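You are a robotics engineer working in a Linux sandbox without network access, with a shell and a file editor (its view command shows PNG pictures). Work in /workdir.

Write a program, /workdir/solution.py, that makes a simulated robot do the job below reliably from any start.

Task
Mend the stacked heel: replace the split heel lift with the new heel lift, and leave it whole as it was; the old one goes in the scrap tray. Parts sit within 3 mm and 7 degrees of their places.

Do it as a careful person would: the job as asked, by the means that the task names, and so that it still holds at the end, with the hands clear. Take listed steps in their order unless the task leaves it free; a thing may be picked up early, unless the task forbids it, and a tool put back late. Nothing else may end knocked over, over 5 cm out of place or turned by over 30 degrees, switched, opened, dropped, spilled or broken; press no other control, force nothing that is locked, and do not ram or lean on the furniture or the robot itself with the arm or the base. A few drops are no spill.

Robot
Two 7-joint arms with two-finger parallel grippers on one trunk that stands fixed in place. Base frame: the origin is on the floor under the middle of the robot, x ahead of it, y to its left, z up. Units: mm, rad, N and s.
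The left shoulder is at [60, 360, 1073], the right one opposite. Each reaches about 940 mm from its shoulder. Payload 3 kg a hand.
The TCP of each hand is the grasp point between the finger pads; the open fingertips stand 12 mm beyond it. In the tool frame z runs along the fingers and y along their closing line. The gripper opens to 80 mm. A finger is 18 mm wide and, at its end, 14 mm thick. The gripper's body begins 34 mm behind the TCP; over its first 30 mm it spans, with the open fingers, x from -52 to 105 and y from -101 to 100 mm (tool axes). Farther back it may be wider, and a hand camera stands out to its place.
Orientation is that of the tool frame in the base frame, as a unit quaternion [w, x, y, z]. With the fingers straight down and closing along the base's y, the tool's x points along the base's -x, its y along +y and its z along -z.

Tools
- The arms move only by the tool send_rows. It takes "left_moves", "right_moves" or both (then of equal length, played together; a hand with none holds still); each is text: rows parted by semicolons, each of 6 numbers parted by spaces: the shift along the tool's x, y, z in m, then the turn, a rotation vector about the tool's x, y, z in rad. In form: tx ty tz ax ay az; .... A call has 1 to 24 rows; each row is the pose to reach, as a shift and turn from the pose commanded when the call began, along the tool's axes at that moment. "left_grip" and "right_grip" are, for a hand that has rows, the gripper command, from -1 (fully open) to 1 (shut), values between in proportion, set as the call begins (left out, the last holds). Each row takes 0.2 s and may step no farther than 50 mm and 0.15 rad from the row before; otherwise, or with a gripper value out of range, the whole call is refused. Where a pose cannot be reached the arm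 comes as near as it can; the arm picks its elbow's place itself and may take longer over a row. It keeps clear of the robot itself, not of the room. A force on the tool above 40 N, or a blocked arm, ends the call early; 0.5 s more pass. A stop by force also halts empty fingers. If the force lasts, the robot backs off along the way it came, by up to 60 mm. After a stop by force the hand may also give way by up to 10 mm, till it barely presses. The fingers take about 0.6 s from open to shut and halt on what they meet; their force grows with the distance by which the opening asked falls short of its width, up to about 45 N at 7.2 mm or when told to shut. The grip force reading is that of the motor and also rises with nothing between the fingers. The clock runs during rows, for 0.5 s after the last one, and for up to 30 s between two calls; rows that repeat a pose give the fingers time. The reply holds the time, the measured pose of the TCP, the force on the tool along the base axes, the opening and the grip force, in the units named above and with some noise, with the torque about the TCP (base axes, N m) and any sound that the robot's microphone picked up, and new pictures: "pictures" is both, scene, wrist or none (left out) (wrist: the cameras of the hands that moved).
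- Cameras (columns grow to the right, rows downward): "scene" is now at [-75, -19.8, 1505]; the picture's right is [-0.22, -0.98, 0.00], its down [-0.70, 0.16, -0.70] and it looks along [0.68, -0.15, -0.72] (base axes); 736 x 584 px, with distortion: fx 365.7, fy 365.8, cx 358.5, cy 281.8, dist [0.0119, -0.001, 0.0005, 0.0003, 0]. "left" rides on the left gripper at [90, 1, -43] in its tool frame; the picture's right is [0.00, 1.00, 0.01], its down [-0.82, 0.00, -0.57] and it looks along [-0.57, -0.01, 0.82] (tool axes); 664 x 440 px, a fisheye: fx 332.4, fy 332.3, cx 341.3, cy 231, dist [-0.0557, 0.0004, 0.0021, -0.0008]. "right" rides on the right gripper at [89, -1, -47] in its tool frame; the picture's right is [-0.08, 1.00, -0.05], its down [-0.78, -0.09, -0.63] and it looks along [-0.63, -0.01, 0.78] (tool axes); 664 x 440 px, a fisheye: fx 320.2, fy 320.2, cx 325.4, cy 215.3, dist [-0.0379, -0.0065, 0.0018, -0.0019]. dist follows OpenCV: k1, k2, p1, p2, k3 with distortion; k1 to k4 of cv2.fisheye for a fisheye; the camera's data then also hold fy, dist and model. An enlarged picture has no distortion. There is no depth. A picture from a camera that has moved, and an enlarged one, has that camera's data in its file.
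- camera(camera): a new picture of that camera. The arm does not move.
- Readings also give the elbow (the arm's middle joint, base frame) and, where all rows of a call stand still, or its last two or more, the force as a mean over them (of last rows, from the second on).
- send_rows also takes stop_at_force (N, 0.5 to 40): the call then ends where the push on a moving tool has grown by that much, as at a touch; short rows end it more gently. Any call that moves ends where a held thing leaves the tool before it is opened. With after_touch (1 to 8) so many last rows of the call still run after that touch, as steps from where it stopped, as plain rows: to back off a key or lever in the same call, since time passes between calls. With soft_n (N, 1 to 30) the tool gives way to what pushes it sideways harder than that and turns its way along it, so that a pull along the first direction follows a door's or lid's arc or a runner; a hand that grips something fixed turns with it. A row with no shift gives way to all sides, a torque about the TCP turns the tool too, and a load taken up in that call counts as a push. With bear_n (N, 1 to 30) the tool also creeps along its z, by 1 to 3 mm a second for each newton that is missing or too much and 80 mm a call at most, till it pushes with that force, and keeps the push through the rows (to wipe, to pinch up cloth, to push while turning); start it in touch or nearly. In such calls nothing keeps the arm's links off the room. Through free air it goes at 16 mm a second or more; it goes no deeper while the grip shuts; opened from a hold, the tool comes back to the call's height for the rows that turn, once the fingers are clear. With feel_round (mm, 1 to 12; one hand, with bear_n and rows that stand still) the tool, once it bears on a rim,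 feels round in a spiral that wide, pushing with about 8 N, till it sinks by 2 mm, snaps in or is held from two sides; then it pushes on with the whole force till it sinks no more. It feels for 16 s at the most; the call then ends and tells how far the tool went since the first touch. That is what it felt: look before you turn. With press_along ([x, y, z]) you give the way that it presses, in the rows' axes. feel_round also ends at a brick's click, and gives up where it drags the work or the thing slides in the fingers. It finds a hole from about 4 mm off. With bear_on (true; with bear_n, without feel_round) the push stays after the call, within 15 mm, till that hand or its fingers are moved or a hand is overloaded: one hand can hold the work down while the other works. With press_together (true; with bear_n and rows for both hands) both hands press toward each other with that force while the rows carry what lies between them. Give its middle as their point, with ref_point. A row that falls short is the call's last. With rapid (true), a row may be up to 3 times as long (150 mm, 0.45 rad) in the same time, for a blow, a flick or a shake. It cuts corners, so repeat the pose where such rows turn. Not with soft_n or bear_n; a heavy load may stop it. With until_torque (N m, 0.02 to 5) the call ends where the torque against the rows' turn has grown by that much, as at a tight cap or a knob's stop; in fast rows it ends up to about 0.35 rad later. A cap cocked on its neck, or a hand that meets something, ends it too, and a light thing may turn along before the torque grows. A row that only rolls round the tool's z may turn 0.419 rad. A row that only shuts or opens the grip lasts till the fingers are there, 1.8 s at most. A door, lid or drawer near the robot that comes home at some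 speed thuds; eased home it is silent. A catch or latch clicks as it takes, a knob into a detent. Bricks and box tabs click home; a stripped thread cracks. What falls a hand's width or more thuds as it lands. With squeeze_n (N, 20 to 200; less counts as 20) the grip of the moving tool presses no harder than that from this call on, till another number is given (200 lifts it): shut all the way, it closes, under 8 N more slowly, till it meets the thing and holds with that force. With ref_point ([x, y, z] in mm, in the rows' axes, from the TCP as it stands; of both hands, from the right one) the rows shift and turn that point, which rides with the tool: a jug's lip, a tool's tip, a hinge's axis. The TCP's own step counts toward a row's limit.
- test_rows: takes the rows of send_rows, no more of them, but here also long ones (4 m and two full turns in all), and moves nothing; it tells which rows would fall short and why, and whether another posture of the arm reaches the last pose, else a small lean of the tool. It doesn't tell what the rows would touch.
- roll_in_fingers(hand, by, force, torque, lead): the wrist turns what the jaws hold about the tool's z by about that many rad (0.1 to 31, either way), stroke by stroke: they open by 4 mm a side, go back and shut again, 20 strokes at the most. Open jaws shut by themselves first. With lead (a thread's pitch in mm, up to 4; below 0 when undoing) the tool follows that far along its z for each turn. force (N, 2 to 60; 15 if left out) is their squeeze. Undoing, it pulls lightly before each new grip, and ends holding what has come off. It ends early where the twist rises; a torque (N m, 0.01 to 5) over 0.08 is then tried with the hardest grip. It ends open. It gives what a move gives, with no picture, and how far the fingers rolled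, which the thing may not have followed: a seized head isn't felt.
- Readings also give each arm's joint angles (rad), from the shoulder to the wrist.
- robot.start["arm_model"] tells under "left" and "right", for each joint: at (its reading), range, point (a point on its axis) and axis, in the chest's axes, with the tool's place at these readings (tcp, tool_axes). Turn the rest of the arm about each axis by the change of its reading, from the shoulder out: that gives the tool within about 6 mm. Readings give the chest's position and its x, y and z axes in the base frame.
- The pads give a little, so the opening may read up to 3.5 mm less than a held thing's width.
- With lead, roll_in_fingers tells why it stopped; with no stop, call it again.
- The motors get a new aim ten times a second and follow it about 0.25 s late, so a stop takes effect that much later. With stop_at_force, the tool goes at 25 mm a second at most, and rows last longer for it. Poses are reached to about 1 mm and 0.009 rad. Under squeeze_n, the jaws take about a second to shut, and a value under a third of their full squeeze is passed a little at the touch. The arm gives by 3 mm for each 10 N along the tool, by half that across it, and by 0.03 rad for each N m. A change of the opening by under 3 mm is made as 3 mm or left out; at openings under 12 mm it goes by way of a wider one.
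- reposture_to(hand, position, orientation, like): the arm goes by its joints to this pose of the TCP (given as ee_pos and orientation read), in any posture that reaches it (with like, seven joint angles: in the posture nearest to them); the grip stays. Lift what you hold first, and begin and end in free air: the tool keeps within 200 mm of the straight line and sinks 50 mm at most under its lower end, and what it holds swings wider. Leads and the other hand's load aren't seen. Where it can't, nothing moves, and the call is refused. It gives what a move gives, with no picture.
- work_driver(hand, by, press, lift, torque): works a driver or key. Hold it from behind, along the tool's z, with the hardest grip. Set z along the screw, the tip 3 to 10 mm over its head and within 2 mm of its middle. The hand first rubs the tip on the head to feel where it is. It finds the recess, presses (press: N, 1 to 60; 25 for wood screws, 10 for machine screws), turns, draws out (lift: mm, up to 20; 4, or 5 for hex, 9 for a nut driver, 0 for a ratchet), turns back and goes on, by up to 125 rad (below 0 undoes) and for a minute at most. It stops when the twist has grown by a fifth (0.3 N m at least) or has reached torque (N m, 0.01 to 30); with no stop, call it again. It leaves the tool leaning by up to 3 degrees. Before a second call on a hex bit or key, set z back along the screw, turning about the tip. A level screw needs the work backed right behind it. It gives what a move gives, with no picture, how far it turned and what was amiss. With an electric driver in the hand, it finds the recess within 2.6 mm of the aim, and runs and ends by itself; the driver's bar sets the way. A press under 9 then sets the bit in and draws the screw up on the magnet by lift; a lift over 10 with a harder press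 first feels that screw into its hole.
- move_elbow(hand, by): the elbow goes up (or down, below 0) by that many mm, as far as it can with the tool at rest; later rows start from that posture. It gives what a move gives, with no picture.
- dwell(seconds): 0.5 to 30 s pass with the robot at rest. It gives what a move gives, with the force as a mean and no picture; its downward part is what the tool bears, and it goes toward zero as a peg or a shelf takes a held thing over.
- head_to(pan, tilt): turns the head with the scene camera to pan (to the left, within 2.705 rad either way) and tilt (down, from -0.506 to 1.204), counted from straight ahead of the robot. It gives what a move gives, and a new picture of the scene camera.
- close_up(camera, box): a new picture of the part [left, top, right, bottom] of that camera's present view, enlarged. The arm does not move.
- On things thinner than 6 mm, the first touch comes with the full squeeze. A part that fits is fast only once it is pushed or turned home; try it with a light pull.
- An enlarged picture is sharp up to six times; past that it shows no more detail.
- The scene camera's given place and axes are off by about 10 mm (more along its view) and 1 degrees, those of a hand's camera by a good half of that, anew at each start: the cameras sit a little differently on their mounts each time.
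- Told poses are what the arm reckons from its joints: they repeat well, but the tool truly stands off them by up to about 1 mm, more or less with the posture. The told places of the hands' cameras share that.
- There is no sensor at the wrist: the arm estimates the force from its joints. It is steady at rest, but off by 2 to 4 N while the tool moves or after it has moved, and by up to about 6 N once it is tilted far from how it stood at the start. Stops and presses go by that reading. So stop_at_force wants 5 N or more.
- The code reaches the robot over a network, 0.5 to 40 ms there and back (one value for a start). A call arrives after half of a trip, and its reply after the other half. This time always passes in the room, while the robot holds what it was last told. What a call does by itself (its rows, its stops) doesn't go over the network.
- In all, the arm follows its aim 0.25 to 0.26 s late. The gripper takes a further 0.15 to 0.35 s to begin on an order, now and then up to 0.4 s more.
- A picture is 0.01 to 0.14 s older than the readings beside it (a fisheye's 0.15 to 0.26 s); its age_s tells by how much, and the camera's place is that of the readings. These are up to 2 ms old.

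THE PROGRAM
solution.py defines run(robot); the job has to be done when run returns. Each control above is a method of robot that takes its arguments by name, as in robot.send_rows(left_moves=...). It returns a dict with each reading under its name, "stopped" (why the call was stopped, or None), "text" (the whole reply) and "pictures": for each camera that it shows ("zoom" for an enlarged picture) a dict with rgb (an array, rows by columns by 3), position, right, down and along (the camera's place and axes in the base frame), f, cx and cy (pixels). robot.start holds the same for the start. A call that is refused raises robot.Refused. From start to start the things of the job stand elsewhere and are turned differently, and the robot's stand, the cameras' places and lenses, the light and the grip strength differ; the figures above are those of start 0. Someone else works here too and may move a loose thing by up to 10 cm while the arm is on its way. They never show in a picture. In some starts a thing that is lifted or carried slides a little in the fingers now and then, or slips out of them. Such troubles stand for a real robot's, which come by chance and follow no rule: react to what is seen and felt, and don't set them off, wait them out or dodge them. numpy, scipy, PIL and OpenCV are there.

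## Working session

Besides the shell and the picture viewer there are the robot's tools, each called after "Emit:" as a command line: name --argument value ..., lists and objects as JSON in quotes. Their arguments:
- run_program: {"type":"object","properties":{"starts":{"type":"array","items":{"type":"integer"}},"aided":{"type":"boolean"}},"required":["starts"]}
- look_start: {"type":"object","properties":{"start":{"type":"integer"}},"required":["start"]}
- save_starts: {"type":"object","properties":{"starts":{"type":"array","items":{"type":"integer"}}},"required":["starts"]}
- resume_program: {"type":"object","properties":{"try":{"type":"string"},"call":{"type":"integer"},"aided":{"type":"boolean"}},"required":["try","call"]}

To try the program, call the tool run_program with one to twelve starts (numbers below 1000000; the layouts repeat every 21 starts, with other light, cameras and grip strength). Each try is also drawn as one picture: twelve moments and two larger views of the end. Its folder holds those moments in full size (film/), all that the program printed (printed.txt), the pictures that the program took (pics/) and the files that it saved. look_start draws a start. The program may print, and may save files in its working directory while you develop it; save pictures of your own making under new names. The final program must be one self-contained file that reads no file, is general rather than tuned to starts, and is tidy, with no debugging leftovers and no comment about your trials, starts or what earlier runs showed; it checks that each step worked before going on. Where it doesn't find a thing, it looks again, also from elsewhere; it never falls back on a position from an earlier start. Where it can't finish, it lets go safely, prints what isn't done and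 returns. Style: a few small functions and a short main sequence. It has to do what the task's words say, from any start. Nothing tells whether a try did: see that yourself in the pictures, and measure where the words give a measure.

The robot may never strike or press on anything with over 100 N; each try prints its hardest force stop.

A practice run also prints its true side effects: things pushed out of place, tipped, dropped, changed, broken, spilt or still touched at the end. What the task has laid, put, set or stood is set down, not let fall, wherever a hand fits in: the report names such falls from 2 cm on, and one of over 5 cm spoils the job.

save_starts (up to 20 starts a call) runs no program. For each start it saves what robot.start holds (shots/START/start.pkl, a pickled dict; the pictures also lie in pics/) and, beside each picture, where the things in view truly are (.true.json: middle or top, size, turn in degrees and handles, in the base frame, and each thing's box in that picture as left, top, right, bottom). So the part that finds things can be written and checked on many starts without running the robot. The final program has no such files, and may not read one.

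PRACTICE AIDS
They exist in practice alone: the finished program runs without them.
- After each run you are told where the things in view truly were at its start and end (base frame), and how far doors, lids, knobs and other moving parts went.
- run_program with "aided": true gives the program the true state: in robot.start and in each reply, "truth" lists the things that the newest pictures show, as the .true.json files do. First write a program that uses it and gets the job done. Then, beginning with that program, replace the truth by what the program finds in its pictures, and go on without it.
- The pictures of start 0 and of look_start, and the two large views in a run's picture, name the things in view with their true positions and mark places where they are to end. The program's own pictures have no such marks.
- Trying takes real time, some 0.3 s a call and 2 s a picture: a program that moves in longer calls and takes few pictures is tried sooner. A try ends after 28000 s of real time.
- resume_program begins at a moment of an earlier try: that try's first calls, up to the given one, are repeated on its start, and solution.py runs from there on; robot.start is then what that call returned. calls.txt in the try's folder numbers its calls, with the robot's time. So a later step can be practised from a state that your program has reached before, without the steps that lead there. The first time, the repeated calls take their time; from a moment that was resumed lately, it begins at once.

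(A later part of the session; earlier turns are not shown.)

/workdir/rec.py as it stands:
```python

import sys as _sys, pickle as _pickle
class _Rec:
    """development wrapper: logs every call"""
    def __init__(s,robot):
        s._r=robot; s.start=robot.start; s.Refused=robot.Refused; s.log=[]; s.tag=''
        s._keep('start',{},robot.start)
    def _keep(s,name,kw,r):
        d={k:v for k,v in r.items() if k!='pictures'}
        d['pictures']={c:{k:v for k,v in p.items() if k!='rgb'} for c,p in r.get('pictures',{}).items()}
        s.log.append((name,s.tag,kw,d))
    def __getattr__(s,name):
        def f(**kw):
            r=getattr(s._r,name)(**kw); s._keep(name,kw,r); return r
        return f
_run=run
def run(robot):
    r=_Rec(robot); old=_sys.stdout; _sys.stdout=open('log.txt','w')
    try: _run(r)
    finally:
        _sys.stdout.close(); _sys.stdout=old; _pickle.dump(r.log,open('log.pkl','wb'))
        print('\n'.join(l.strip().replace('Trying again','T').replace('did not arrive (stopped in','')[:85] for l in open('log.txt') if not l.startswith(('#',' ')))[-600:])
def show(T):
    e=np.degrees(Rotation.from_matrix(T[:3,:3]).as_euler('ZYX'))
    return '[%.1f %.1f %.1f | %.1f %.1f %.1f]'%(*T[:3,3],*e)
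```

```bash
cd /workdir && for i in 1 2 3; do cp p$i.py keep_029_p$i.py; done; ls; cat build.sh; cat ctx.sh
```

```text
b17.py
b18.py
build.sh
ctx.sh
data.py
dump.py
dv.py
e2.py
ed.py
exp1.py
harness.py
keep_012.py
keep_016_p1.py
keep_016_p2.py
keep_016_p3.py
keep_020_p1.py
keep_020_p2.py
keep_020_p3.py
keep_029_p1.py
keep_029_p2.py
keep_029_p3.py
lib0.py
mont.py
p1.py
p2.py
p3.py
pics
pics.py
rec.py
runs
shots
slips.py
solution.py
stands.py
start0
sumlog.py
t1.py
t10.py
t11.py
t12.py
t13.py
t14.py
t15.py
t16.py
t2.py
t3.py
t4.py
t5.py
t6.py
t7.py
t8.py
t9.py
v
cat p1.py p2.py p3.py rec.py > solution.py; python3 -c "import solution"
# usage: ctx.sh RUN before after [max]
grep -m${4:-1} -B$2 -A$3 "Trying again" runs/$1/log.txt | sed 's/np.float64//g; s/ (right hand)//; s/ (left hand)//; s/the force on the tool changed.*/FORCE/; s/ \[\]$//' | cut -c1-175
```

```bash
cd /workdir && cat p3.py | head -420
```

```text
# ---------------------------------------------------------------- the workshop

GOOD_FIT = 0.58
JAW_PLAY = 10.0
TIGHT = 40
TRIES = 14


@dataclass
class Layer:
    name: str
    level: int
    place: np.ndarray | None = None
    warmth: float | None = None
    laid: bool = False

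    @cached_property
    def model(self):
        return layer_model(self.level)


class Shop:
    """The robot and what it knows of the work."""

    def __init__(self, robot):
        head = robot.start["pictures"]["scene"]
        self.last_spot = np.add(head["position"], np.multiply(head["along"], 1050))
        self.arms = [Arm(robot, "right"), Arm(robot, "left")]
        self.main = self.style = self.heel = self.bench = self.tray = None
        self.layers = []

    @property
    def clear_z(self):
        return self.heel[2, 3] + 60

    @property
    def holder(self):
        return next((arm for arm in self.arms if arm.loaded), None)

    def other(self, arm):
        return next(other for other in self.arms if other is not arm)

    def nearest_arms(self, point):
        return sorted(self.arms, key=lambda arm: arm.distance(point))

    def plain_grip(self, level):
        return grip_pose(level, *self.style)

    def over_heel(self, height):
        return self.heel @ pose(height * UP, yaw_of(self.plain_grip(TIP_LEVEL)))

    def within_tray(self, points):
        """How far inside the middle of the tray's wall these points lie, seen from above."""
        return (TRAY[:2] / 2 - 1.5 - np.abs(apply(inv(self.tray), points)[..., :2])).min(-1)

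    def seat(self, level):
        return raised(self.heel, THICK * (level - TIP_LEVEL))

    def reaches(self, arm, hand):
        return arm.slack(hand) > 0 and arm.slack(raised(hand, self.clear_z - hand[2, 3])) > 0

    def stow(self, arm):
        home = arm.polar(-0.25 * arm.mid_turn, 370, arm.shoulder[2] + 30)
        if not close(arm.hand, home, 15, 0.1):
            arm.rise(home[2, 3] - 80)
            arm.go(home, stop_at_force=18)
            arm.unwind()

    def make_room(self, arm, goal):
        if norm(self.other(arm).hand[:2, 3] - goal[:2, 3]) < 450:
            self.stow(self.other(arm))

    def travel(self, arm, goal):
        """Up, across at a clear height, and down."""
        self.make_room(arm, goal)
        arm.rise(self.clear_z)
        self.attempt(arm, raised(goal, max(self.clear_z - goal[2, 3], 0)), 35)
        if goal[2, 3] < self.clear_z:
            self.descend(arm, goal)

    def carry(self, arm, goal):
        """Across as low as there is room, so that a layer that slips has no long fall, and then down."""
        self.make_room(arm, goal)
        line = arm.line(goal)
        track = spaced(line, 8)
        track[:, 2] = ndimage.maximum_filter1d(self.bench.carry_heights(poses(track)), 3)
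        track[:, 2] = ndimage.grey_closing(track[:, 2], 9, mode="nearest")
        track[-1, 2] = max(track[-1, 2], goal[2, 3])
        print("# carry", (track[::3, 2] - self.bench.height).round().astype(int).tolist())
        arm.check(arm.follow(np.r_[line[:1], track], 22))
        self.descend(arm, goal)

    def descend(self, arm, goal):
        self.attempt(arm, goal, 10, stop_at_force=10)

    def attempt(self, arm, goal, step, **options):
        """Move to the goal; one that can't be reached is remembered, to be avoided next time."""
        arrived = arm.go(goal, step, **options)
        if not arrived and self.bench and (arm.loaded or not arm.shut):
            self.bench.bumps.append(goal)
        arm.check(arrived)

    def recover(self, why):
        print(f"Trying again: {why}")
        for arm in self.arms:
            if arm.shut and not arm.loaded:
                self.last_spot = arm.hand[:3, 3]
                arm.jaws(80)
            if self.heel is not None and arm.hand[2, 3] < self.clear_z - 5:
                arm.go(raised(arm.hand, 35 if arm.loaded else self.clear_z - arm.hand[2, 3]), 15)
            if "out of reach" in str(why) and not arm.loaded:
                with suppress(Miss):
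                    self.stow(arm)

    def persist(self, step, *args):
        for _ in range(2):
            try:
                return step(self, *args)
            except Miss as why:
                self.recover(why)
        return step(self, *args)


# ---------------------------------------------------------------- finding the heel

def stripe_rays(view, count):
    """Directions in which the view shows stripes like the heel's: dark over light over red."""
    headings, dips = np.meshgrid(np.arctan2(*view.camera[1::-1, 2]) + span(1.2, 0.003), np.arange(0.2, 1.3, 0.003))
    rays = np.dstack([np.cos(headings) * np.cos(dips), np.sin(headings) * np.cos(dips), -np.sin(dips)])
    pixels = view.project(view.camera[:3, 3] + rays)
    tone = cv2.blur(sample(view.tone, pixels), (5, 1))
    light, red = tone.mean(2), tone[..., 0] - tone[..., 2]
    score = 0
    for k in (2, 3, 4, 5, 7):
        signs = [light - np.roll(light, k, 0), light - np.roll(light, 2 * k, 0),
                 1.5 * (np.roll(red, -k, 0) - np.roll(red, k, 0)), 3 * (np.roll(red, -k, 0) - np.roll(red, -2 * k, 0))]
        score = np.maximum(score, cv2.blur(np.min(signs, 0), (2 * k, 1)) * view.inside(pixels))
    peaks = (score > 0) & (score == ndimage.maximum_filter(score, 45))
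    return rays[peaks][np.argsort(-score[peaks])[:count]]


def spot_heel(shop):
    """The heel's rough pose; the search begins where the head looks."""
    for arm, aside in product(shop.nearest_arms(shop.last_spot), (0.0, -0.4, 0.4, -0.9, 0.9)):
        radius = np.clip(arm.distance(shop.last_spot) - 200, 330, 480 - 100 * abs(aside))
        lookout = arm.polar(arm.bearing(shop.last_spot) + aside, radius, arm.shoulder[2] + 30)
        shop.make_room(arm, lookout)
        arm.move(lookout)
        view = arm.look()
        for ray in stripe_rays(view, 5):
            centres = view.camera[:3, 3] + np.outer(np.geomspace(200, 750, 28), ray)
            zoom = arm.look_at(centres[14], 85)
            fit, place = fit_flat(zoom, layer_model(TIP_LEVEL), centres + 1.5 * THICK * UP, 50)
            print("# spot", ray.round(2), round(fit, 2), show(place), support(zoom, stack_model(TIP_LEVEL), place))
            if fit > GOOD_FIT and support(zoom, stack_model(TIP_LEVEL), place) > GOOD_FIT:
                return place
    raise Miss("the heel was not found")


def choose_arm(shop):
    """The arm that works at the heel, and its style of grip: if it can, with the camera away from the sole."""
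    for arm, style in product(shop.nearest_arms(shop.heel[:3, 3]), ((0, 0.0), (2, 0.15))):
        if shop.reaches(arm, shop.seat(1) @ grip_pose(1, *style)):
            return arm, style
    raise Miss("the heel is out of reach")


def circle_round(shop, arm, model, place):
    """Views of a level thing from several sides, and its pose as each of them has it."""
    views, places = [], []
    for turn, aside, height in ((0, 0, 70), (0, 70, 40), (1.3, 0, 30), (0, -70, 110), (0, 0, 0), (-0.8, 0, 70), (-1.4, 0, 0)):
        point = place[:3, 3]
        shop.travel(arm, arm.toward(point, shop.clear_z + height) @ pose((0, aside, 0), turn))
        view = arm.look_at(point - THICK * UP, 58 if views else 85)
        depths = span(12, 6) if views else span(48, 8)
        fit, found = fit_flat(view, model, point + np.outer(depths, UP), 35 if views else 60)
        print("# circle", round(fit, 2), show(found))
        if fit > 0.5:
            place = found
            views.append(view)
            places.append(found)
    if len(views) < 5:
        raise Miss(f"the {arm.side} camera had too few good views to be calibrated")
    return views, places


def calibrate(arm, views, places, model, height):
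    """Correct the arm's camera so that its views agree; one view may be left out as a misfit."""
    for odd in (None, *range(len(views))):
        kept = [k for k in range(len(views)) if k != odd]
        fix, place, worst = fit_camera([views[k] for k in kept], [places[k] for k in kept], model, height)
        print("# calib", odd, untwist(fix).round(4), show(place), round(worst, 2))
        if worst < 2.5:
            arm.fix, arm.white, arm.calibrated = fix, arm.look().cast(), True
            return place
    raise Miss(f"the views of the {arm.side} camera do not agree")


def press_top(shop, force=0):
    """Touch the rubber tip with the fingertips and press on it; gives the height of its top."""
    arm = shop.main
    shop.travel(arm, shop.over_heel(45))
    arm.jaws(14)
    touched = arm.feel(shop.over_heel(FINGERTIP - 35), 8) > 2
    if touched and force:
        arm.feel(raised(arm.hand, -28), force)
    height = arm.hand[2, 3] - FINGERTIP
    arm.rise(shop.clear_z)
    arm.jaws(80)
    if not touched:
        raise Miss("the heel was not felt where it was seen")
    return height


def measure_heel(shop):
    """Find the heel, calibrate the working hand's camera on it and tell which lift is split."""
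    shop.heel = spot_heel(shop)
    shop.main, shop.style = choose_arm(shop)
    arm, model = shop.main, stack_model(TIP_LEVEL)
    views, places = circle_round(shop, arm, model, shop.heel)
    shop.heel = calibrate(arm, views, places, model, np.median([place[2, 3] for place in places]))
    shop.heel = calibrate(arm, views, places, model, press_top(shop))
    sideways = sorted(zip(views, places), key=lambda seen: -abs(np.divide(*(inv(seen[1]) @ seen[0].camera)[1:3, 3])))
    marks = np.median([crack_marks(view, refine(view, model, place, range(6))) for view, place in sideways[:3]], 0)
    print("# marks", marks.round(2))
    if marks.max() < 0.08:
        raise Miss("no lift shows a split")
    return int(marks.argmax())


# ---------------------------------------------------------------- finding loose things

def overlook(shop, point, height=60.0):
    """A wide view of the bench round this point, from the side that the shoe hides least."""
    arm, away = shop.main, point - shop.bench.shoe.mean(0)
    pitch = np.interp(arm.distance(point), (720, 860), (0.35, 0))
    above = arm.toward(point + 80 * away / norm(away), shop.clear_z + height, 50, 730 - 200 * pitch)
    shop.travel(arm, above @ pose(pitch=pitch))
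    view = arm.look()
    shop.bench.add(view, arm.hand, arm.loaded)
    return view


def sweep(shop, nearer=0.0):
    """A row of points along the bench to both sides of the shoe, or that much nearer to the robot."""
    row = apply(shop.heel, grid(span(400, 200), [0], [-HEEL_HEIGHT]))
    return [shop.main.toward(point, point[2], nearer, 720 - nearer)[:3, 3] for point in row]


def search(shop, point):
    """Views from over this point, and then from ever other places."""
    return (overlook(shop, spot) for spot in (point, *sweep(shop), *sweep(shop, 170)))


def trays_in(shop, view):
    """(support, pose) of each blue patch in the view that has the tray's outline."""
    centre, model = np.r_[view.camera[:2, 3], shop.bench.height + TRAY[2]], tray_model()
    plan, points = view.from_above(centre, 420, 1.5)
    blue = ndimage.binary_opening(view.warmth_at(points) < -0.09) & view.inside(view.project(points))
    mask = View({**plan.picture, "rgb": 255.0 * np.dstack([ndimage.binary_fill_holes(blue)] * 3)})
    nearby = twist(grid(span(12, 2), span(12, 2), [0], [0], [0], span(0.08, 0.04)))
    for _, place in candidates(mask, model, centre, 340, 3, 2.5):
        if np.mean(view.warmth_at(apply(place, grid(span(55, 5), span(45, 5), [0]))) < -0.09) > 0.5:
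            place = best_fit(mask, model, best_places(mask, model, place @ nearby, 2.5, 1), (0, 1, 5))[1]
            yield np.mean(np.abs(edge_matches(mask, model, place, 4)[3]) < 3.5), place


def locate_tray(shop, views):
    """Take the tray to be where two views from different places agree that it is, or where it was."""
    seen = [] if shop.tray is None else [(0.9, shop.tray, np.zeros(3))]
    for view in views:
        for fit, place in trays_in(shop, view):
            print("# tray", round(fit, 2), show(place))
            for old_fit, old_place, eye in seen:
                if min(fit, old_fit) > GOOD_FIT and norm((place - old_place)[:3, 3]) < 6 and norm(view.camera[:3, 3] - eye) > 80:
                    shop.tray = place if fit > old_fit else old_place
                    return
            seen.append((fit, place, view.camera[:3, 3]))
    raise Miss("the scrap tray was not found")


def warmth_of(view, place):
    return np.median(view.warmth_at(apply(upper_face(place), grid((-3, 3, 18), (-12, -8, 8, 12), [0]))))


def look_again(arm, layer, place, others=(), enough=GOOD_FIT):
    """The layer's exact pose if it lies about there and its colour is not rather that of one of the others."""
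    view = arm.look_at(place[:3, 3], 55)
    fit, found = fit_loose(view, layer.model, place)
    warmth = warmth_of(view, found)
    print("# again", layer.name, round(fit, 2), show(found), round(warmth, 2), layer.warmth and round(layer.warmth, 2))
    if fit < enough:
        return None
    if layer.warmth is None:
        layer.warmth = warmth
    nearest = min((abs(warmth - other.warmth) for other in others if other.warmth is not None), default=1)
    return found if abs(warmth - layer.warmth) < nearest + 0.05 + 0.2 * abs(layer.warmth) else None


def likely_spots(shop, view, layer):
    """Poses at which the view seems to show the layer, on the bench or higher up: the likeliest first."""
    below = np.r_[view.camera[:2, 3], shop.bench.height + THICK + REST_HEIGHT / 2]
    found = candidates(view, layer.model, below, 350, 10)
    for depth in (-8, 10, 30, 50):
        found += candidates(view, layer.model, shop.heel[:3, 3] - depth * UP, 200, 2)
    print("# cands", [round(float(s), 2) for s, _ in found])
    return [place for score, place in sorted(found, key=lambda c: -c[0]) if score > 0.48]


def layer_in(shop, view, layer):
    """Look for a layer in a wide view just taken, and check each likely spot in an enlarged one."""
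    def is_new(place):
        return not any(norm(place[:2, 3] - other[:2, 3]) < 18 and abs(wrap(yaw_of(place) - yaw_of(other))) < 0.13
                       for other in known)

    known = [shop.heel] + [other.place for other in shop.layers if other.place is not None]
    for spot in [spot for spot in likely_spots(shop, view, layer) if is_new(spot)][:6]:
        found = look_again(shop.main, layer, spot, shop.layers)
        if found is not None and is_new(found):
            return found
    return None


def layer_on_heel(shop, layer):
    """The layer's pose if it is on its seat, stuck on the pins or perched on them."""
    shop.travel(shop.main, shop.over_heel(60))
    for level in range(layer.level, TIP_LEVEL + 2):
        found = look_again(shop.main, layer, shop.seat(level), shop.layers)
        if found is not None and (norm(found[:2, 3] - shop.heel[:2, 3]) < 2.5 or found[2, 3] > shop.heel[2, 3] + 3):
            return found
    return None


def locate(shop, layer):
    """The pose of a layer whose place is not known; the search begins where it was lost."""
    on_heel = [layer_on_heel(shop, layer)] if norm(shop.last_spot[:2] - shop.heel[:2, 3]) < 50 else []
    for place in chain(on_heel, (layer_in(shop, view, layer) for view in search(shop, shop.last_spot))):
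        if place is not None:
            return place
    raise Miss(f"the {layer.name} was not found")


def look_in_hand(arm, layer):
    """Measure how the layer sits in the fingers now; `arm.grip` is the hand's pose in the layer's frame."""
    view = arm.look_at((arm.hand @ inv(arm.grip))[:3, 3], 52)
    hand = view.told @ inv(arm.mount)
    fit, found = best_fit(view, layer.model, [hand @ inv(arm.grip)], range(6))
    if fit < 0.8:
        slid = hand @ twist(grid(span(12, 1.5), [0], span(9, 1.5), span(0.2, 0.067), span(0.5, 0.0625), [0])) @ inv(arm.grip)
        fit, found = best_fit(view, layer.model, [found, *best_places(view, layer.model, slid, 0.6, 8)], range(6))
    print("# in hand", layer.name, round(fit, 2), show(inv(found) @ hand), "was", show(arm.grip))
    if fit > GOOD_FIT:
        arm.grip = inv(found) @ hand
    return fit > GOOD_FIT


def survey(shop, new):
    """Map the bench and find the scrap tray and the new lift."""
    shop.bench = Bench(shop.heel)
    views = [overlook(shop, point, 130) for point in sweep(shop)]
    if not shop.bench.find_front():
        raise Miss("the bench's edge was not found")
    print("# front", shop.bench.front, shop.bench.depth(shop.heel[:3, 3]))
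    locate_tray(shop, chain(views, search(shop, shop.bench.centre)))
    lifts = [candidates(view, new.model, shop.bench.centre + (THICK + REST_HEIGHT) * UP, 480, 1)[0] for view in views]
    shop.last_spot = max(lifts, key=lambda found: found[0])[1][:3, 3]
    new.place = locate(shop, new)


# ---------------------------------------------------------------- choosing grips and spots

def grip_pose(level, quarter, pitch):
    """The hand's pose in a layer's frame, with the fingertips just short of the layer's underside."""
    x = BREAST - length(level) / 2 if quarter % 2 else 3.0
    return pose((x, 0, FINGERTIP * np.cos(pitch) + 9 * abs(np.sin(pitch)) - THICK + 1.0), quarter * np.pi / 2, pitch)


def breadth(layer, grip):
    """The layer's size between the jaws."""
    return width(layer.level) if abs(grip[1, 1]) > 0.7 else length(layer.level)


def lowest(place, layer):
    return apply(place, layer.model[:, 0])[:, 2].min()


def fingertips(opening):
    return grid((-9, 9), (-opening / 2 - 14, -opening / 2, opening / 2, opening / 2 + 14), [-FINGERTIP])


def handful(layer, grip):
    """Points of a held layer and of the fingertips that let go of it, in the hand's frame."""
    return np.concatenate([apply(inv(grip), layer.model[:, 0]), fingertips(breadth(layer, grip) + 6)])


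def cheapest(options, costs, failure):
    if min(costs, default=BLOCKED) >= BLOCKED:
        raise Miss(failure)
    print("# cost", round(min(costs), 1), "of", len(costs), failure)
    return options[np.argmin(costs)]


def snags(shop, layer, tips):
    """A cost for fingertips that would land on the tray's wall, on another layer or on anything else."""
    side = np.sign(shop.within_tray(layer.place[None, :3, 3]))
    blocked = (side * shop.within_tray(tips) < 3) & (tips[..., 2] < shop.tray[2, 3] + 3)
    for other in shop.layers:
        if other is not layer and other.place is not None:
            blocked |= (norm(tips[..., :2] - other.place[:2, 3], axis=-1) < 32) & (tips[..., 2] < other.place[2, 3] - 2)
    return 300 * blocked.any(-1) + 2 * shop.bench.read(~shop.bench.bare, tips).sum(-1)


def choose_grip(shop, layer):
    """The arm and the plainest grip with which there is room to take the layer, and how tight that is."""
    if close(layer.place, shop.seat(layer.level), 5, 0.1):
        return 0, shop.main, shop.plain_grip(layer.level)
    face, options = upper_face(layer.place), [(2 * BLOCKED, None, None)]
    floor = min(shop.bench.height, lowest(layer.place, layer))
```

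```bash
cd /workdir && sed -n '421,800p' p3.py
```

```text
    for arm, quarter, pitch in product(shop.arms, range(4), (0, -0.15, 0.15, -0.3, 0.3, 0.45, 0.6)):
        grip = grip_pose(layer.level, quarter, pitch)
        tips = fingertips(breadth(layer, grip) + JAW_PLAY)
        short = max(floor + 1.5 - apply(face @ grip, tips)[:, 2].min(), 0)
        hand = face @ grip @ pose(short * UP)
        if shop.reaches(arm, hand) and short < 6:
            cost = (0, 14, 6, 14)[quarter - shop.style[0]] + 30 * abs(pitch - shop.style[1]) + 8 * short
            cost += 20 * (arm is not shop.main) + shop.bench.crowding([hand])[0] + snags(shop, layer, apply(hand, tips))
            options.append((cost, arm, inv(layer.place) @ hand))
    return min(options, key=lambda option: option[0])


def way_out(shop, layer):
    """A short shift that takes the layer to the middle of the tray that it lies in, or else toward open bench."""
    bench, point = shop.bench, layer.place[:3, 3]
    if shop.within_tray(point[None])[0] > 0:
        return pose((*(shop.tray[:2, 3] - point[:2]), 0))
    shifts = np.array([(70 * np.cos(a), 70 * np.sin(a), 0) for a in np.radians(np.arange(0, 360, 15))])
    ways = point + shifts[:, None] * np.array([0.6, 0.8, 1.0, 1.3])[:, None]
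    return pose(shifts[np.argmax(bench.read(bench.room(), ways).sum(1) - 0.1 * np.abs(bench.depth(ways) - 120).sum(1))])


def choose_drag(shop, layer):
    """How tight it is to draw the layer along under one open fingertip or two nearly shut ones, and how to do so."""
    face, shift, options = upper_face(layer.place), way_out(shop, layer), [(2 * BLOCKED, None, None, None)]
    for side, opening in ((-1, 80), (0, 14), (1, 80)):
        starts = np.array([pose(touch, yaw, pitch, -0.1 * side) @ pose((-9 * np.sign(pitch), -47 * side, FINGERTIP))
                           for touch in apply(face, grid((-18, 0, 16), span(14, 14), [0]) if side else np.zeros((1, 3)))
                           for yaw, pitch in grid(np.radians(np.arange(0, 360, 15)), (0, -0.3, 0.35, 0.7))])
        cramp = [shop.bench.crowding(hands) + snags(shop, layer, apply(hands, fingertips(opening))) // 300 * 300
                 for hands in (starts, shift @ starts)]
        for start, cost in zip(starts, np.max(cramp, 0)):
            if shop.reaches(shop.main, start) and shop.main.slack(shift @ start) > 0:
                tip = apply(inv(face) @ start, np.array([(0, 47 * side, -FINGERTIP)]))[0]
                options.append((cost + 10 * abs(start[2, 0]) + norm(tip[:2]) / 3 + 2 * abs(side), start, shift, opening))
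    return min(options, key=lambda option: option[0])


def parking_spot(shop, arm, grip):
    """A pose for the held layer on bare bench, where the working hand can take it with the plain grip."""
    bench, main, plain = shop.bench, shop.main, shop.plain_grip(0)
    room, points = bench.room()[::5, ::5], bench.points[::5, ::5]
    for other in shop.layers:
        if other.place is not None:
            room = np.minimum(room, norm(points[..., :2] - other.place[:2, 3], axis=2) - 35)
    spots, costs, now, later = [], [], arm.coordinates(arm.hand)[6], main.coordinates(shop.heel @ plain)[6]
    for (point, free), yaw in product(zip(points[room > 48], room[room > 48]), np.arange(8) * np.pi / 4):
        spot = pose(point + THICK * UP, yaw_of(shop.heel) + yaw)
        slack = min(main.slack(spot @ plain), arm.slack(spot @ grip))
        if slack > 15:
            turn = abs(arm.coordinates(spot @ grip)[6] - now) + abs(main.coordinates(spot @ plain)[6] - later)
            spots.append(spot)
            costs.append(norm(point[:2] - shop.heel[:2, 3]) / 40 + turn + 10 * ((inv(shop.heel) @ spot)[0, 3] > 0)
                         + max(60 - free, 0) / 3 + max(140 - bench.depth(point), 0) / 8 + max(60 - slack, 0) / 20)
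    if spots:
        costs = costs + bench.crowding(spots @ plain) + bench.crowding(spots @ grip)
    return cheapest(spots, costs, "there is no free spot on the bench")


def tray_pose(shop, arm, body):
    """A hand pose that sets these points of its own on the tray's floor, leaning only as far as it has to."""
    hands, costs = [], []
    leans = sorted(grid(span(0.6, 0.15), span(0.6, 0.15), [0]), key=norm)
    for lean, yaw in product(leans, np.radians(np.arange(0, 360, 15))):
        if norm(lean) > 0.7 or 60 * norm(lean) > min(costs, default=BLOCKED):
            break
        hand = twist(np.r_[0, 0, 0, lean]) @ pose(yaw=yaw)
        low, high = apply(hand, body).min(0), apply(hand, body).max(0)
        middle, play = (low + high)[:2] / 2, (TRAY - 6 - high + low)[:2] / 2 - 3.5
        for shift in grid(span(1, 0.5), span(1, 0.5)) * play if play.min() > 0 else []:
            goal = shop.tray @ pose((*(shift - middle), TRAY_FLOOR - TRAY[2] - low[2])) @ hand
            if shop.reaches(arm, goal):
                hands.append(goal)
                costs.append(60 * norm(lean) + 30 * abs(hand[2, 1]) + 2 * max(9 - (play - np.abs(shift)).min(), 0)
                             + abs(wrap(yaw_of(goal) - yaw_of(arm.hand))) + shop.bench.crowding([goal])[0])
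    return cheapest(hands, costs, "the hand can't get into the tray")


# ---------------------------------------------------------------- handling layers

def confirm(arm, layer, place, enough=GOOD_FIT):
    """The layer's exact pose, provided that it still lies at this place."""
    layer.place = look_again(arm, layer, place, enough=enough)
    if layer.place is None or not close(layer.place, place, 15, 0.15):
        raise Miss(f"the {layer.name} does not lie as expected")
    return layer.place


def drag(shop, start, shift, opening):
    """Press lightly on what lies under the fingertips at this pose, and draw it along."""
    arm = shop.main
    arm.jaws(opening)
    shop.travel(arm, raised(start, 12))
    arm.feel(raised(start, -8), 6)
    arm.go(shift @ raised(arm.hand, -2.5), 4, stop_at_force=18)
    arm.rise(shop.clear_z)
    arm.jaws(80)


def pick(shop, layer):
    """Take the layer from its place; gives the arm that holds it."""
    cost, arm, grip = choose_grip(shop, layer)
    print("# grip", round(cost, 1), arm and arm.side, arm and show(grip))
    if cost > TIGHT and layer.place[2, 3] < shop.bench.height + 2 * THICK:
        drag_cost, start, shift, opening = choose_drag(shop, layer)
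        print("# drag", round(drag_cost, 1), opening and (show(start), show(shift), opening))
        if drag_cost + TIGHT < min(cost, BLOCKED):
            shop.last_spot, layer.place = (shift @ layer.place)[:3, 3], None
            drag(shop, start, shift, opening)
            raise Miss(f"the {layer.name} had to be drawn into the open first")
    if cost >= BLOCKED:
        raise Miss(f"no hand can get at the {layer.name}")
    place, shop.last_spot = layer.place, layer.place[:3, 3]
    if not arm.calibrated:
        place = calibrate(arm, *circle_round(shop, arm, layer.model, place), layer.model, place[2, 3])
    arm.jaws(breadth(layer, grip) + JAW_PLAY)
    shop.travel(arm, raised(place @ grip, 60))
    place = confirm(arm, layer, place)
    shop.descend(arm, place @ grip @ pose(15 * UP))
    place = confirm(arm, layer, place, 0.48)
    if close(place, shop.seat(layer.level), 2, 0.05):
        shop.heel = shop.heel @ twist(untwist(inv(shop.seat(layer.level)) @ place) * (0.4, 0.4, 0, 0, 0, 0.4))
    if arm.feel(place @ grip, 8) > 4:
        shop.bench.bumps.append(place @ grip)
        raise Miss(f"a finger met something beside the {layer.name}")
    arm.jaws(0, 0.7 if arm.reply["stopped"] else 0)
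    arm.grip, layer.place, layer.laid = inv(place) @ arm.hand, None, False
    if not arm.loaded or abs(arm.opening - breadth(layer, grip)) > 6:
        arm.jaws(80)
        raise Miss(f"the fingers missed the {layer.name}")
    on_pins = norm(place[:2, 3] - shop.heel[:2, 3]) < 35
    arm.move(raised(arm.hand, 18 + on_pins * (shop.heel[2, 3] - place[2, 3])), 4)
    return arm


def let_go(shop, arm, layer, opening):
    """Release the layer where it bears, back off, and see how it lies."""
    if not arm.loaded:
        raise Miss(f"the {layer.name} slipped out of the fingers")
    place = arm.hand @ inv(arm.grip)
    shop.last_spot, layer.laid = place[:3, 3], True
    arm.jaws(opening, 1.5)
    arm.move(raised(arm.hand, 65), 15)
    layer.place = look_again(arm, layer, levelled(place))


def set_down(shop, arm, layer, hand, opening):
    """Carry the held layer to this hand pose, less what it has slid, and lower it until it bears."""
    place = hand @ inv(arm.grip)
    shop.carry(arm, raised(hand, 35))
    if arm.calibrated:
        look_in_hand(arm, layer)
    hand = raised(hand, lowest(place, layer) - lowest(hand @ inv(arm.grip), layer))
    shop.descend(arm, raised(hand, 12))
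    if arm.feel(raised(hand, -1.5), 8) > 9 and arm.loaded:
        shop.bench.bumps.append(hand)
        raise Miss(f"the {layer.name} met something before it was down")
    let_go(shop, arm, layer, opening)


def hand_over(shop, giver, layer):
    """Turn the layer over by passing it to the other hand, which takes it crosswise from its other face."""
    def aside(arm):
        return pose(point + (-50, 0.55 * arm.shoulder[1], 0), arm.mid_turn)

    taker = shop.other(giver)
    points = [np.array((x, y, shop.clear_z + 40)) for x, y in ((730, 0), (620, 220), (620, -220))]
    point = max(points, key=shop.bench.depth)
    shop.travel(giver, aside(giver))
    giver.move(pose(point, roll=2 * giver.mid_turn) @ pose(yaw=giver.mid_turn))
    if not look_in_hand(giver, layer):
        raise Miss(f"the {layer.name} can't be made out in the hand")
    place, across = giver.hand @ inv(giver.grip), abs(giver.grip[1, 1]) > 0.7
    takes = [place @ grip_pose(layer.level, quarter + across, 0) @ pose(-UP) for quarter in (0, 2)]
    take = min(takes, key=lambda hand: abs(taker.coordinates(hand)[6]))
    taker.jaws(80)
    for hand in (aside(taker), take @ pose(90 * UP), take @ pose(30 * UP)):
        taker.move(hand)
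    if taker.go(take, 4, stop_at_force=12):
        taker.jaws(0)
    taker.grip = inv(place) @ taker.hand
    keeper, free = (taker, giver) if taker.loaded else (giver, taker)
    free.jaws(80)
    free.move(free.hand @ pose(90 * UP), 15)
    free.move(aside(free))
    shop.travel(keeper, pose(point, keeper.bearing(point) + keeper.mid_turn))


def park(shop, arm, layer):
    """Set the held layer down on the bench, or first turn it the right way up."""
    if arm.grip[2, 2] < 0:
        hand_over(shop, arm, layer)
    else:
        set_down(shop, arm, layer, parking_spot(shop, arm, arm.grip) @ arm.grip, arm.opening + 16)


def ready_tray(shop, layer):
    """Draw the tray a little nearer if the hand could not lay the layer in it where it stands."""
    arm, middle = shop.main, shop.tray[:3, 3]
    with suppress(Miss):
        tray_pose(shop, arm, 1.1 * handful(layer, shop.plain_grip(layer.level)))
        return
    way = pose(yaw=arm.bearing(middle))[:3, 0] + shop.bench.front[0]
    try:
        drag(shop, tray_pose(shop, arm, fingertips(14)), pose(-38 * way / norm(way)), 14)
    except Miss as why:
        shop.recover(why)
    locate_tray(shop, search(shop, middle))


def scrap(shop, arm, layer):
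    """Lay the held layer in the tray, which is looked at again afterwards."""
    try:
        set_down(shop, arm, layer, tray_pose(shop, arm, handful(layer, arm.grip)), arm.opening + 8)
    finally:
        locate_tray(shop, search(shop, shop.tray[:3, 3]))


def thread(arm, entry, depth):
    """Feel the held layer on to the pins, which it meets at the hand pose `entry`, and slide it down them."""
    arm.move(raised(entry, 4), 3, stop_at_force=8)
    if arm.feel(raised(entry, -5), 10) > 3.5 and arm.loaded:
        arm.send([arm.aim] * 2, bear_n=10, feel_round=3)
    for force in (10, 14, 18):
        left = arm.hand[2, 3] - entry[2, 3] + depth
        if arm.loaded and 1.8 < left < depth - 1:
            arm.feel(raised(entry, 4 - depth - 0.7 * force), force)
    if arm.loaded and entry[2, 3] - arm.hand[2, 3] < 2.5:
        raise Miss("the holes did not find the pins")


def stack(shop, arm, layer):
    """Put the held layer on the heel; one that sits awkwardly in the hand is set down to be taken anew."""
    def sits_well():
        return arm is shop.main and close(arm.grip, shop.plain_grip(layer.level), 12, 0.36) and arm.slack(entry @ arm.grip) > 0

    entry = raised(shop.heel, THICK - PINS_BELOW_TOP)
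    if sits_well():
        shop.carry(arm, raised(entry, 12) @ arm.grip)
    if not (sits_well() and look_in_hand(arm, layer) and sits_well()):
        return park(shop, arm, layer)
    thread(arm, entry @ arm.grip, entry[2, 3] - shop.seat(layer.level)[2, 3])
    return let_go(shop, arm, layer, arm.opening + 16)


def is_parked(shop, layer):
    return layer.place[2, 3] < shop.bench.height + 50


def is_scrapped(shop, layer):
    corners = apply(inv(shop.tray) @ layer.place, layer.model[:, 0])
    return (np.abs(corners[:, :2]) < TRAY[:2] / 2 + 2).all() and corners[:, 2].max() < 2


def is_stacked(shop, layer):
    proud = 2.5 if layer.level == TIP_LEVEL else 0.0
    return close(layer.place, raised(shop.seat(layer.level), proud), 2.5 + proud, 0.1)


def bring(shop, layer, put, is_done):
    """Pick and put a layer until it is seen where it should be."""
    for _ in range(TRIES):
        if shop.holder is None and layer.place is None:
            layer.place = shop.persist(locate, layer)
        if layer.laid and is_done(shop, layer):
            return
        try:
            put(shop, shop.holder or pick(shop, layer), layer)
        except Miss as why:
            shop.recover(why)
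    raise Miss(f"could not {put.__name__} the {layer.name}")


def press_home(shop):
    for force in (28, 32, 35):
        height = press_top(shop, force)
        print("# pressed", height - shop.heel[2, 3])
        if height < shop.heel[2, 3] + 0.45:
            return
    raise Miss("the rubber tip did not go home")


def check_scrap(shop, layer):
    """See that the layer still lies in the tray, and put it back if not."""
    locate_tray(shop, search(shop, shop.tray[:3, 3]))
    shop.last_spot, layer.place = layer.place[:3, 3], look_again(shop.main, layer, layer.place)
    bring(shop, layer, scrap, is_scrapped)


def leave(shop):
    """Lower what is still held until it bears, let go of it, and take the hands out of the way."""
    arm = shop.holder
    if arm:
        with suppress(Miss):
            shop.travel(arm, raised(parking_spot(shop, arm, np.eye(4)), 40))
        arm.feel(raised(arm.hand, shop.bench.height - arm.hand[2, 3]), 8)
        arm.jaws(80, 1.5)
    for arm in shop.arms:
        with suppress(Miss):
            if arm.calibrated:
                shop.stow(arm)


# ---------------------------------------------------------------- the job

def mend(shop):
    level = shop.persist(measure_heel)
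    upper = [Layer(f"lift {k + 1}", k, shop.seat(k)) for k in range(level + 1, TIP_LEVEL)]
    upper.append(Layer("rubber tip", TIP_LEVEL, shop.heel))
    split, new = Layer("split lift", level, shop.seat(level)), Layer("new lift", level)
    shop.layers = [*upper, split, new]
    shop.persist(survey, new)
    ready_tray(shop, split)
    for layer in reversed(upper):
        bring(shop, layer, park, is_parked)
    bring(shop, split, scrap, is_scrapped)
    for layer in (new, *upper):
        bring(shop, layer, stack, is_stacked)
    shop.persist(press_home)
    shop.persist(check_scrap, split)


def run(robot):
    shop = Shop(robot)
    try:
        mend(shop)
        print("The heel is mended.")
    except (Miss, robot.Refused) as why:
        print(f"The heel is not mended: {why}")
    finally:
        leave(shop)
```

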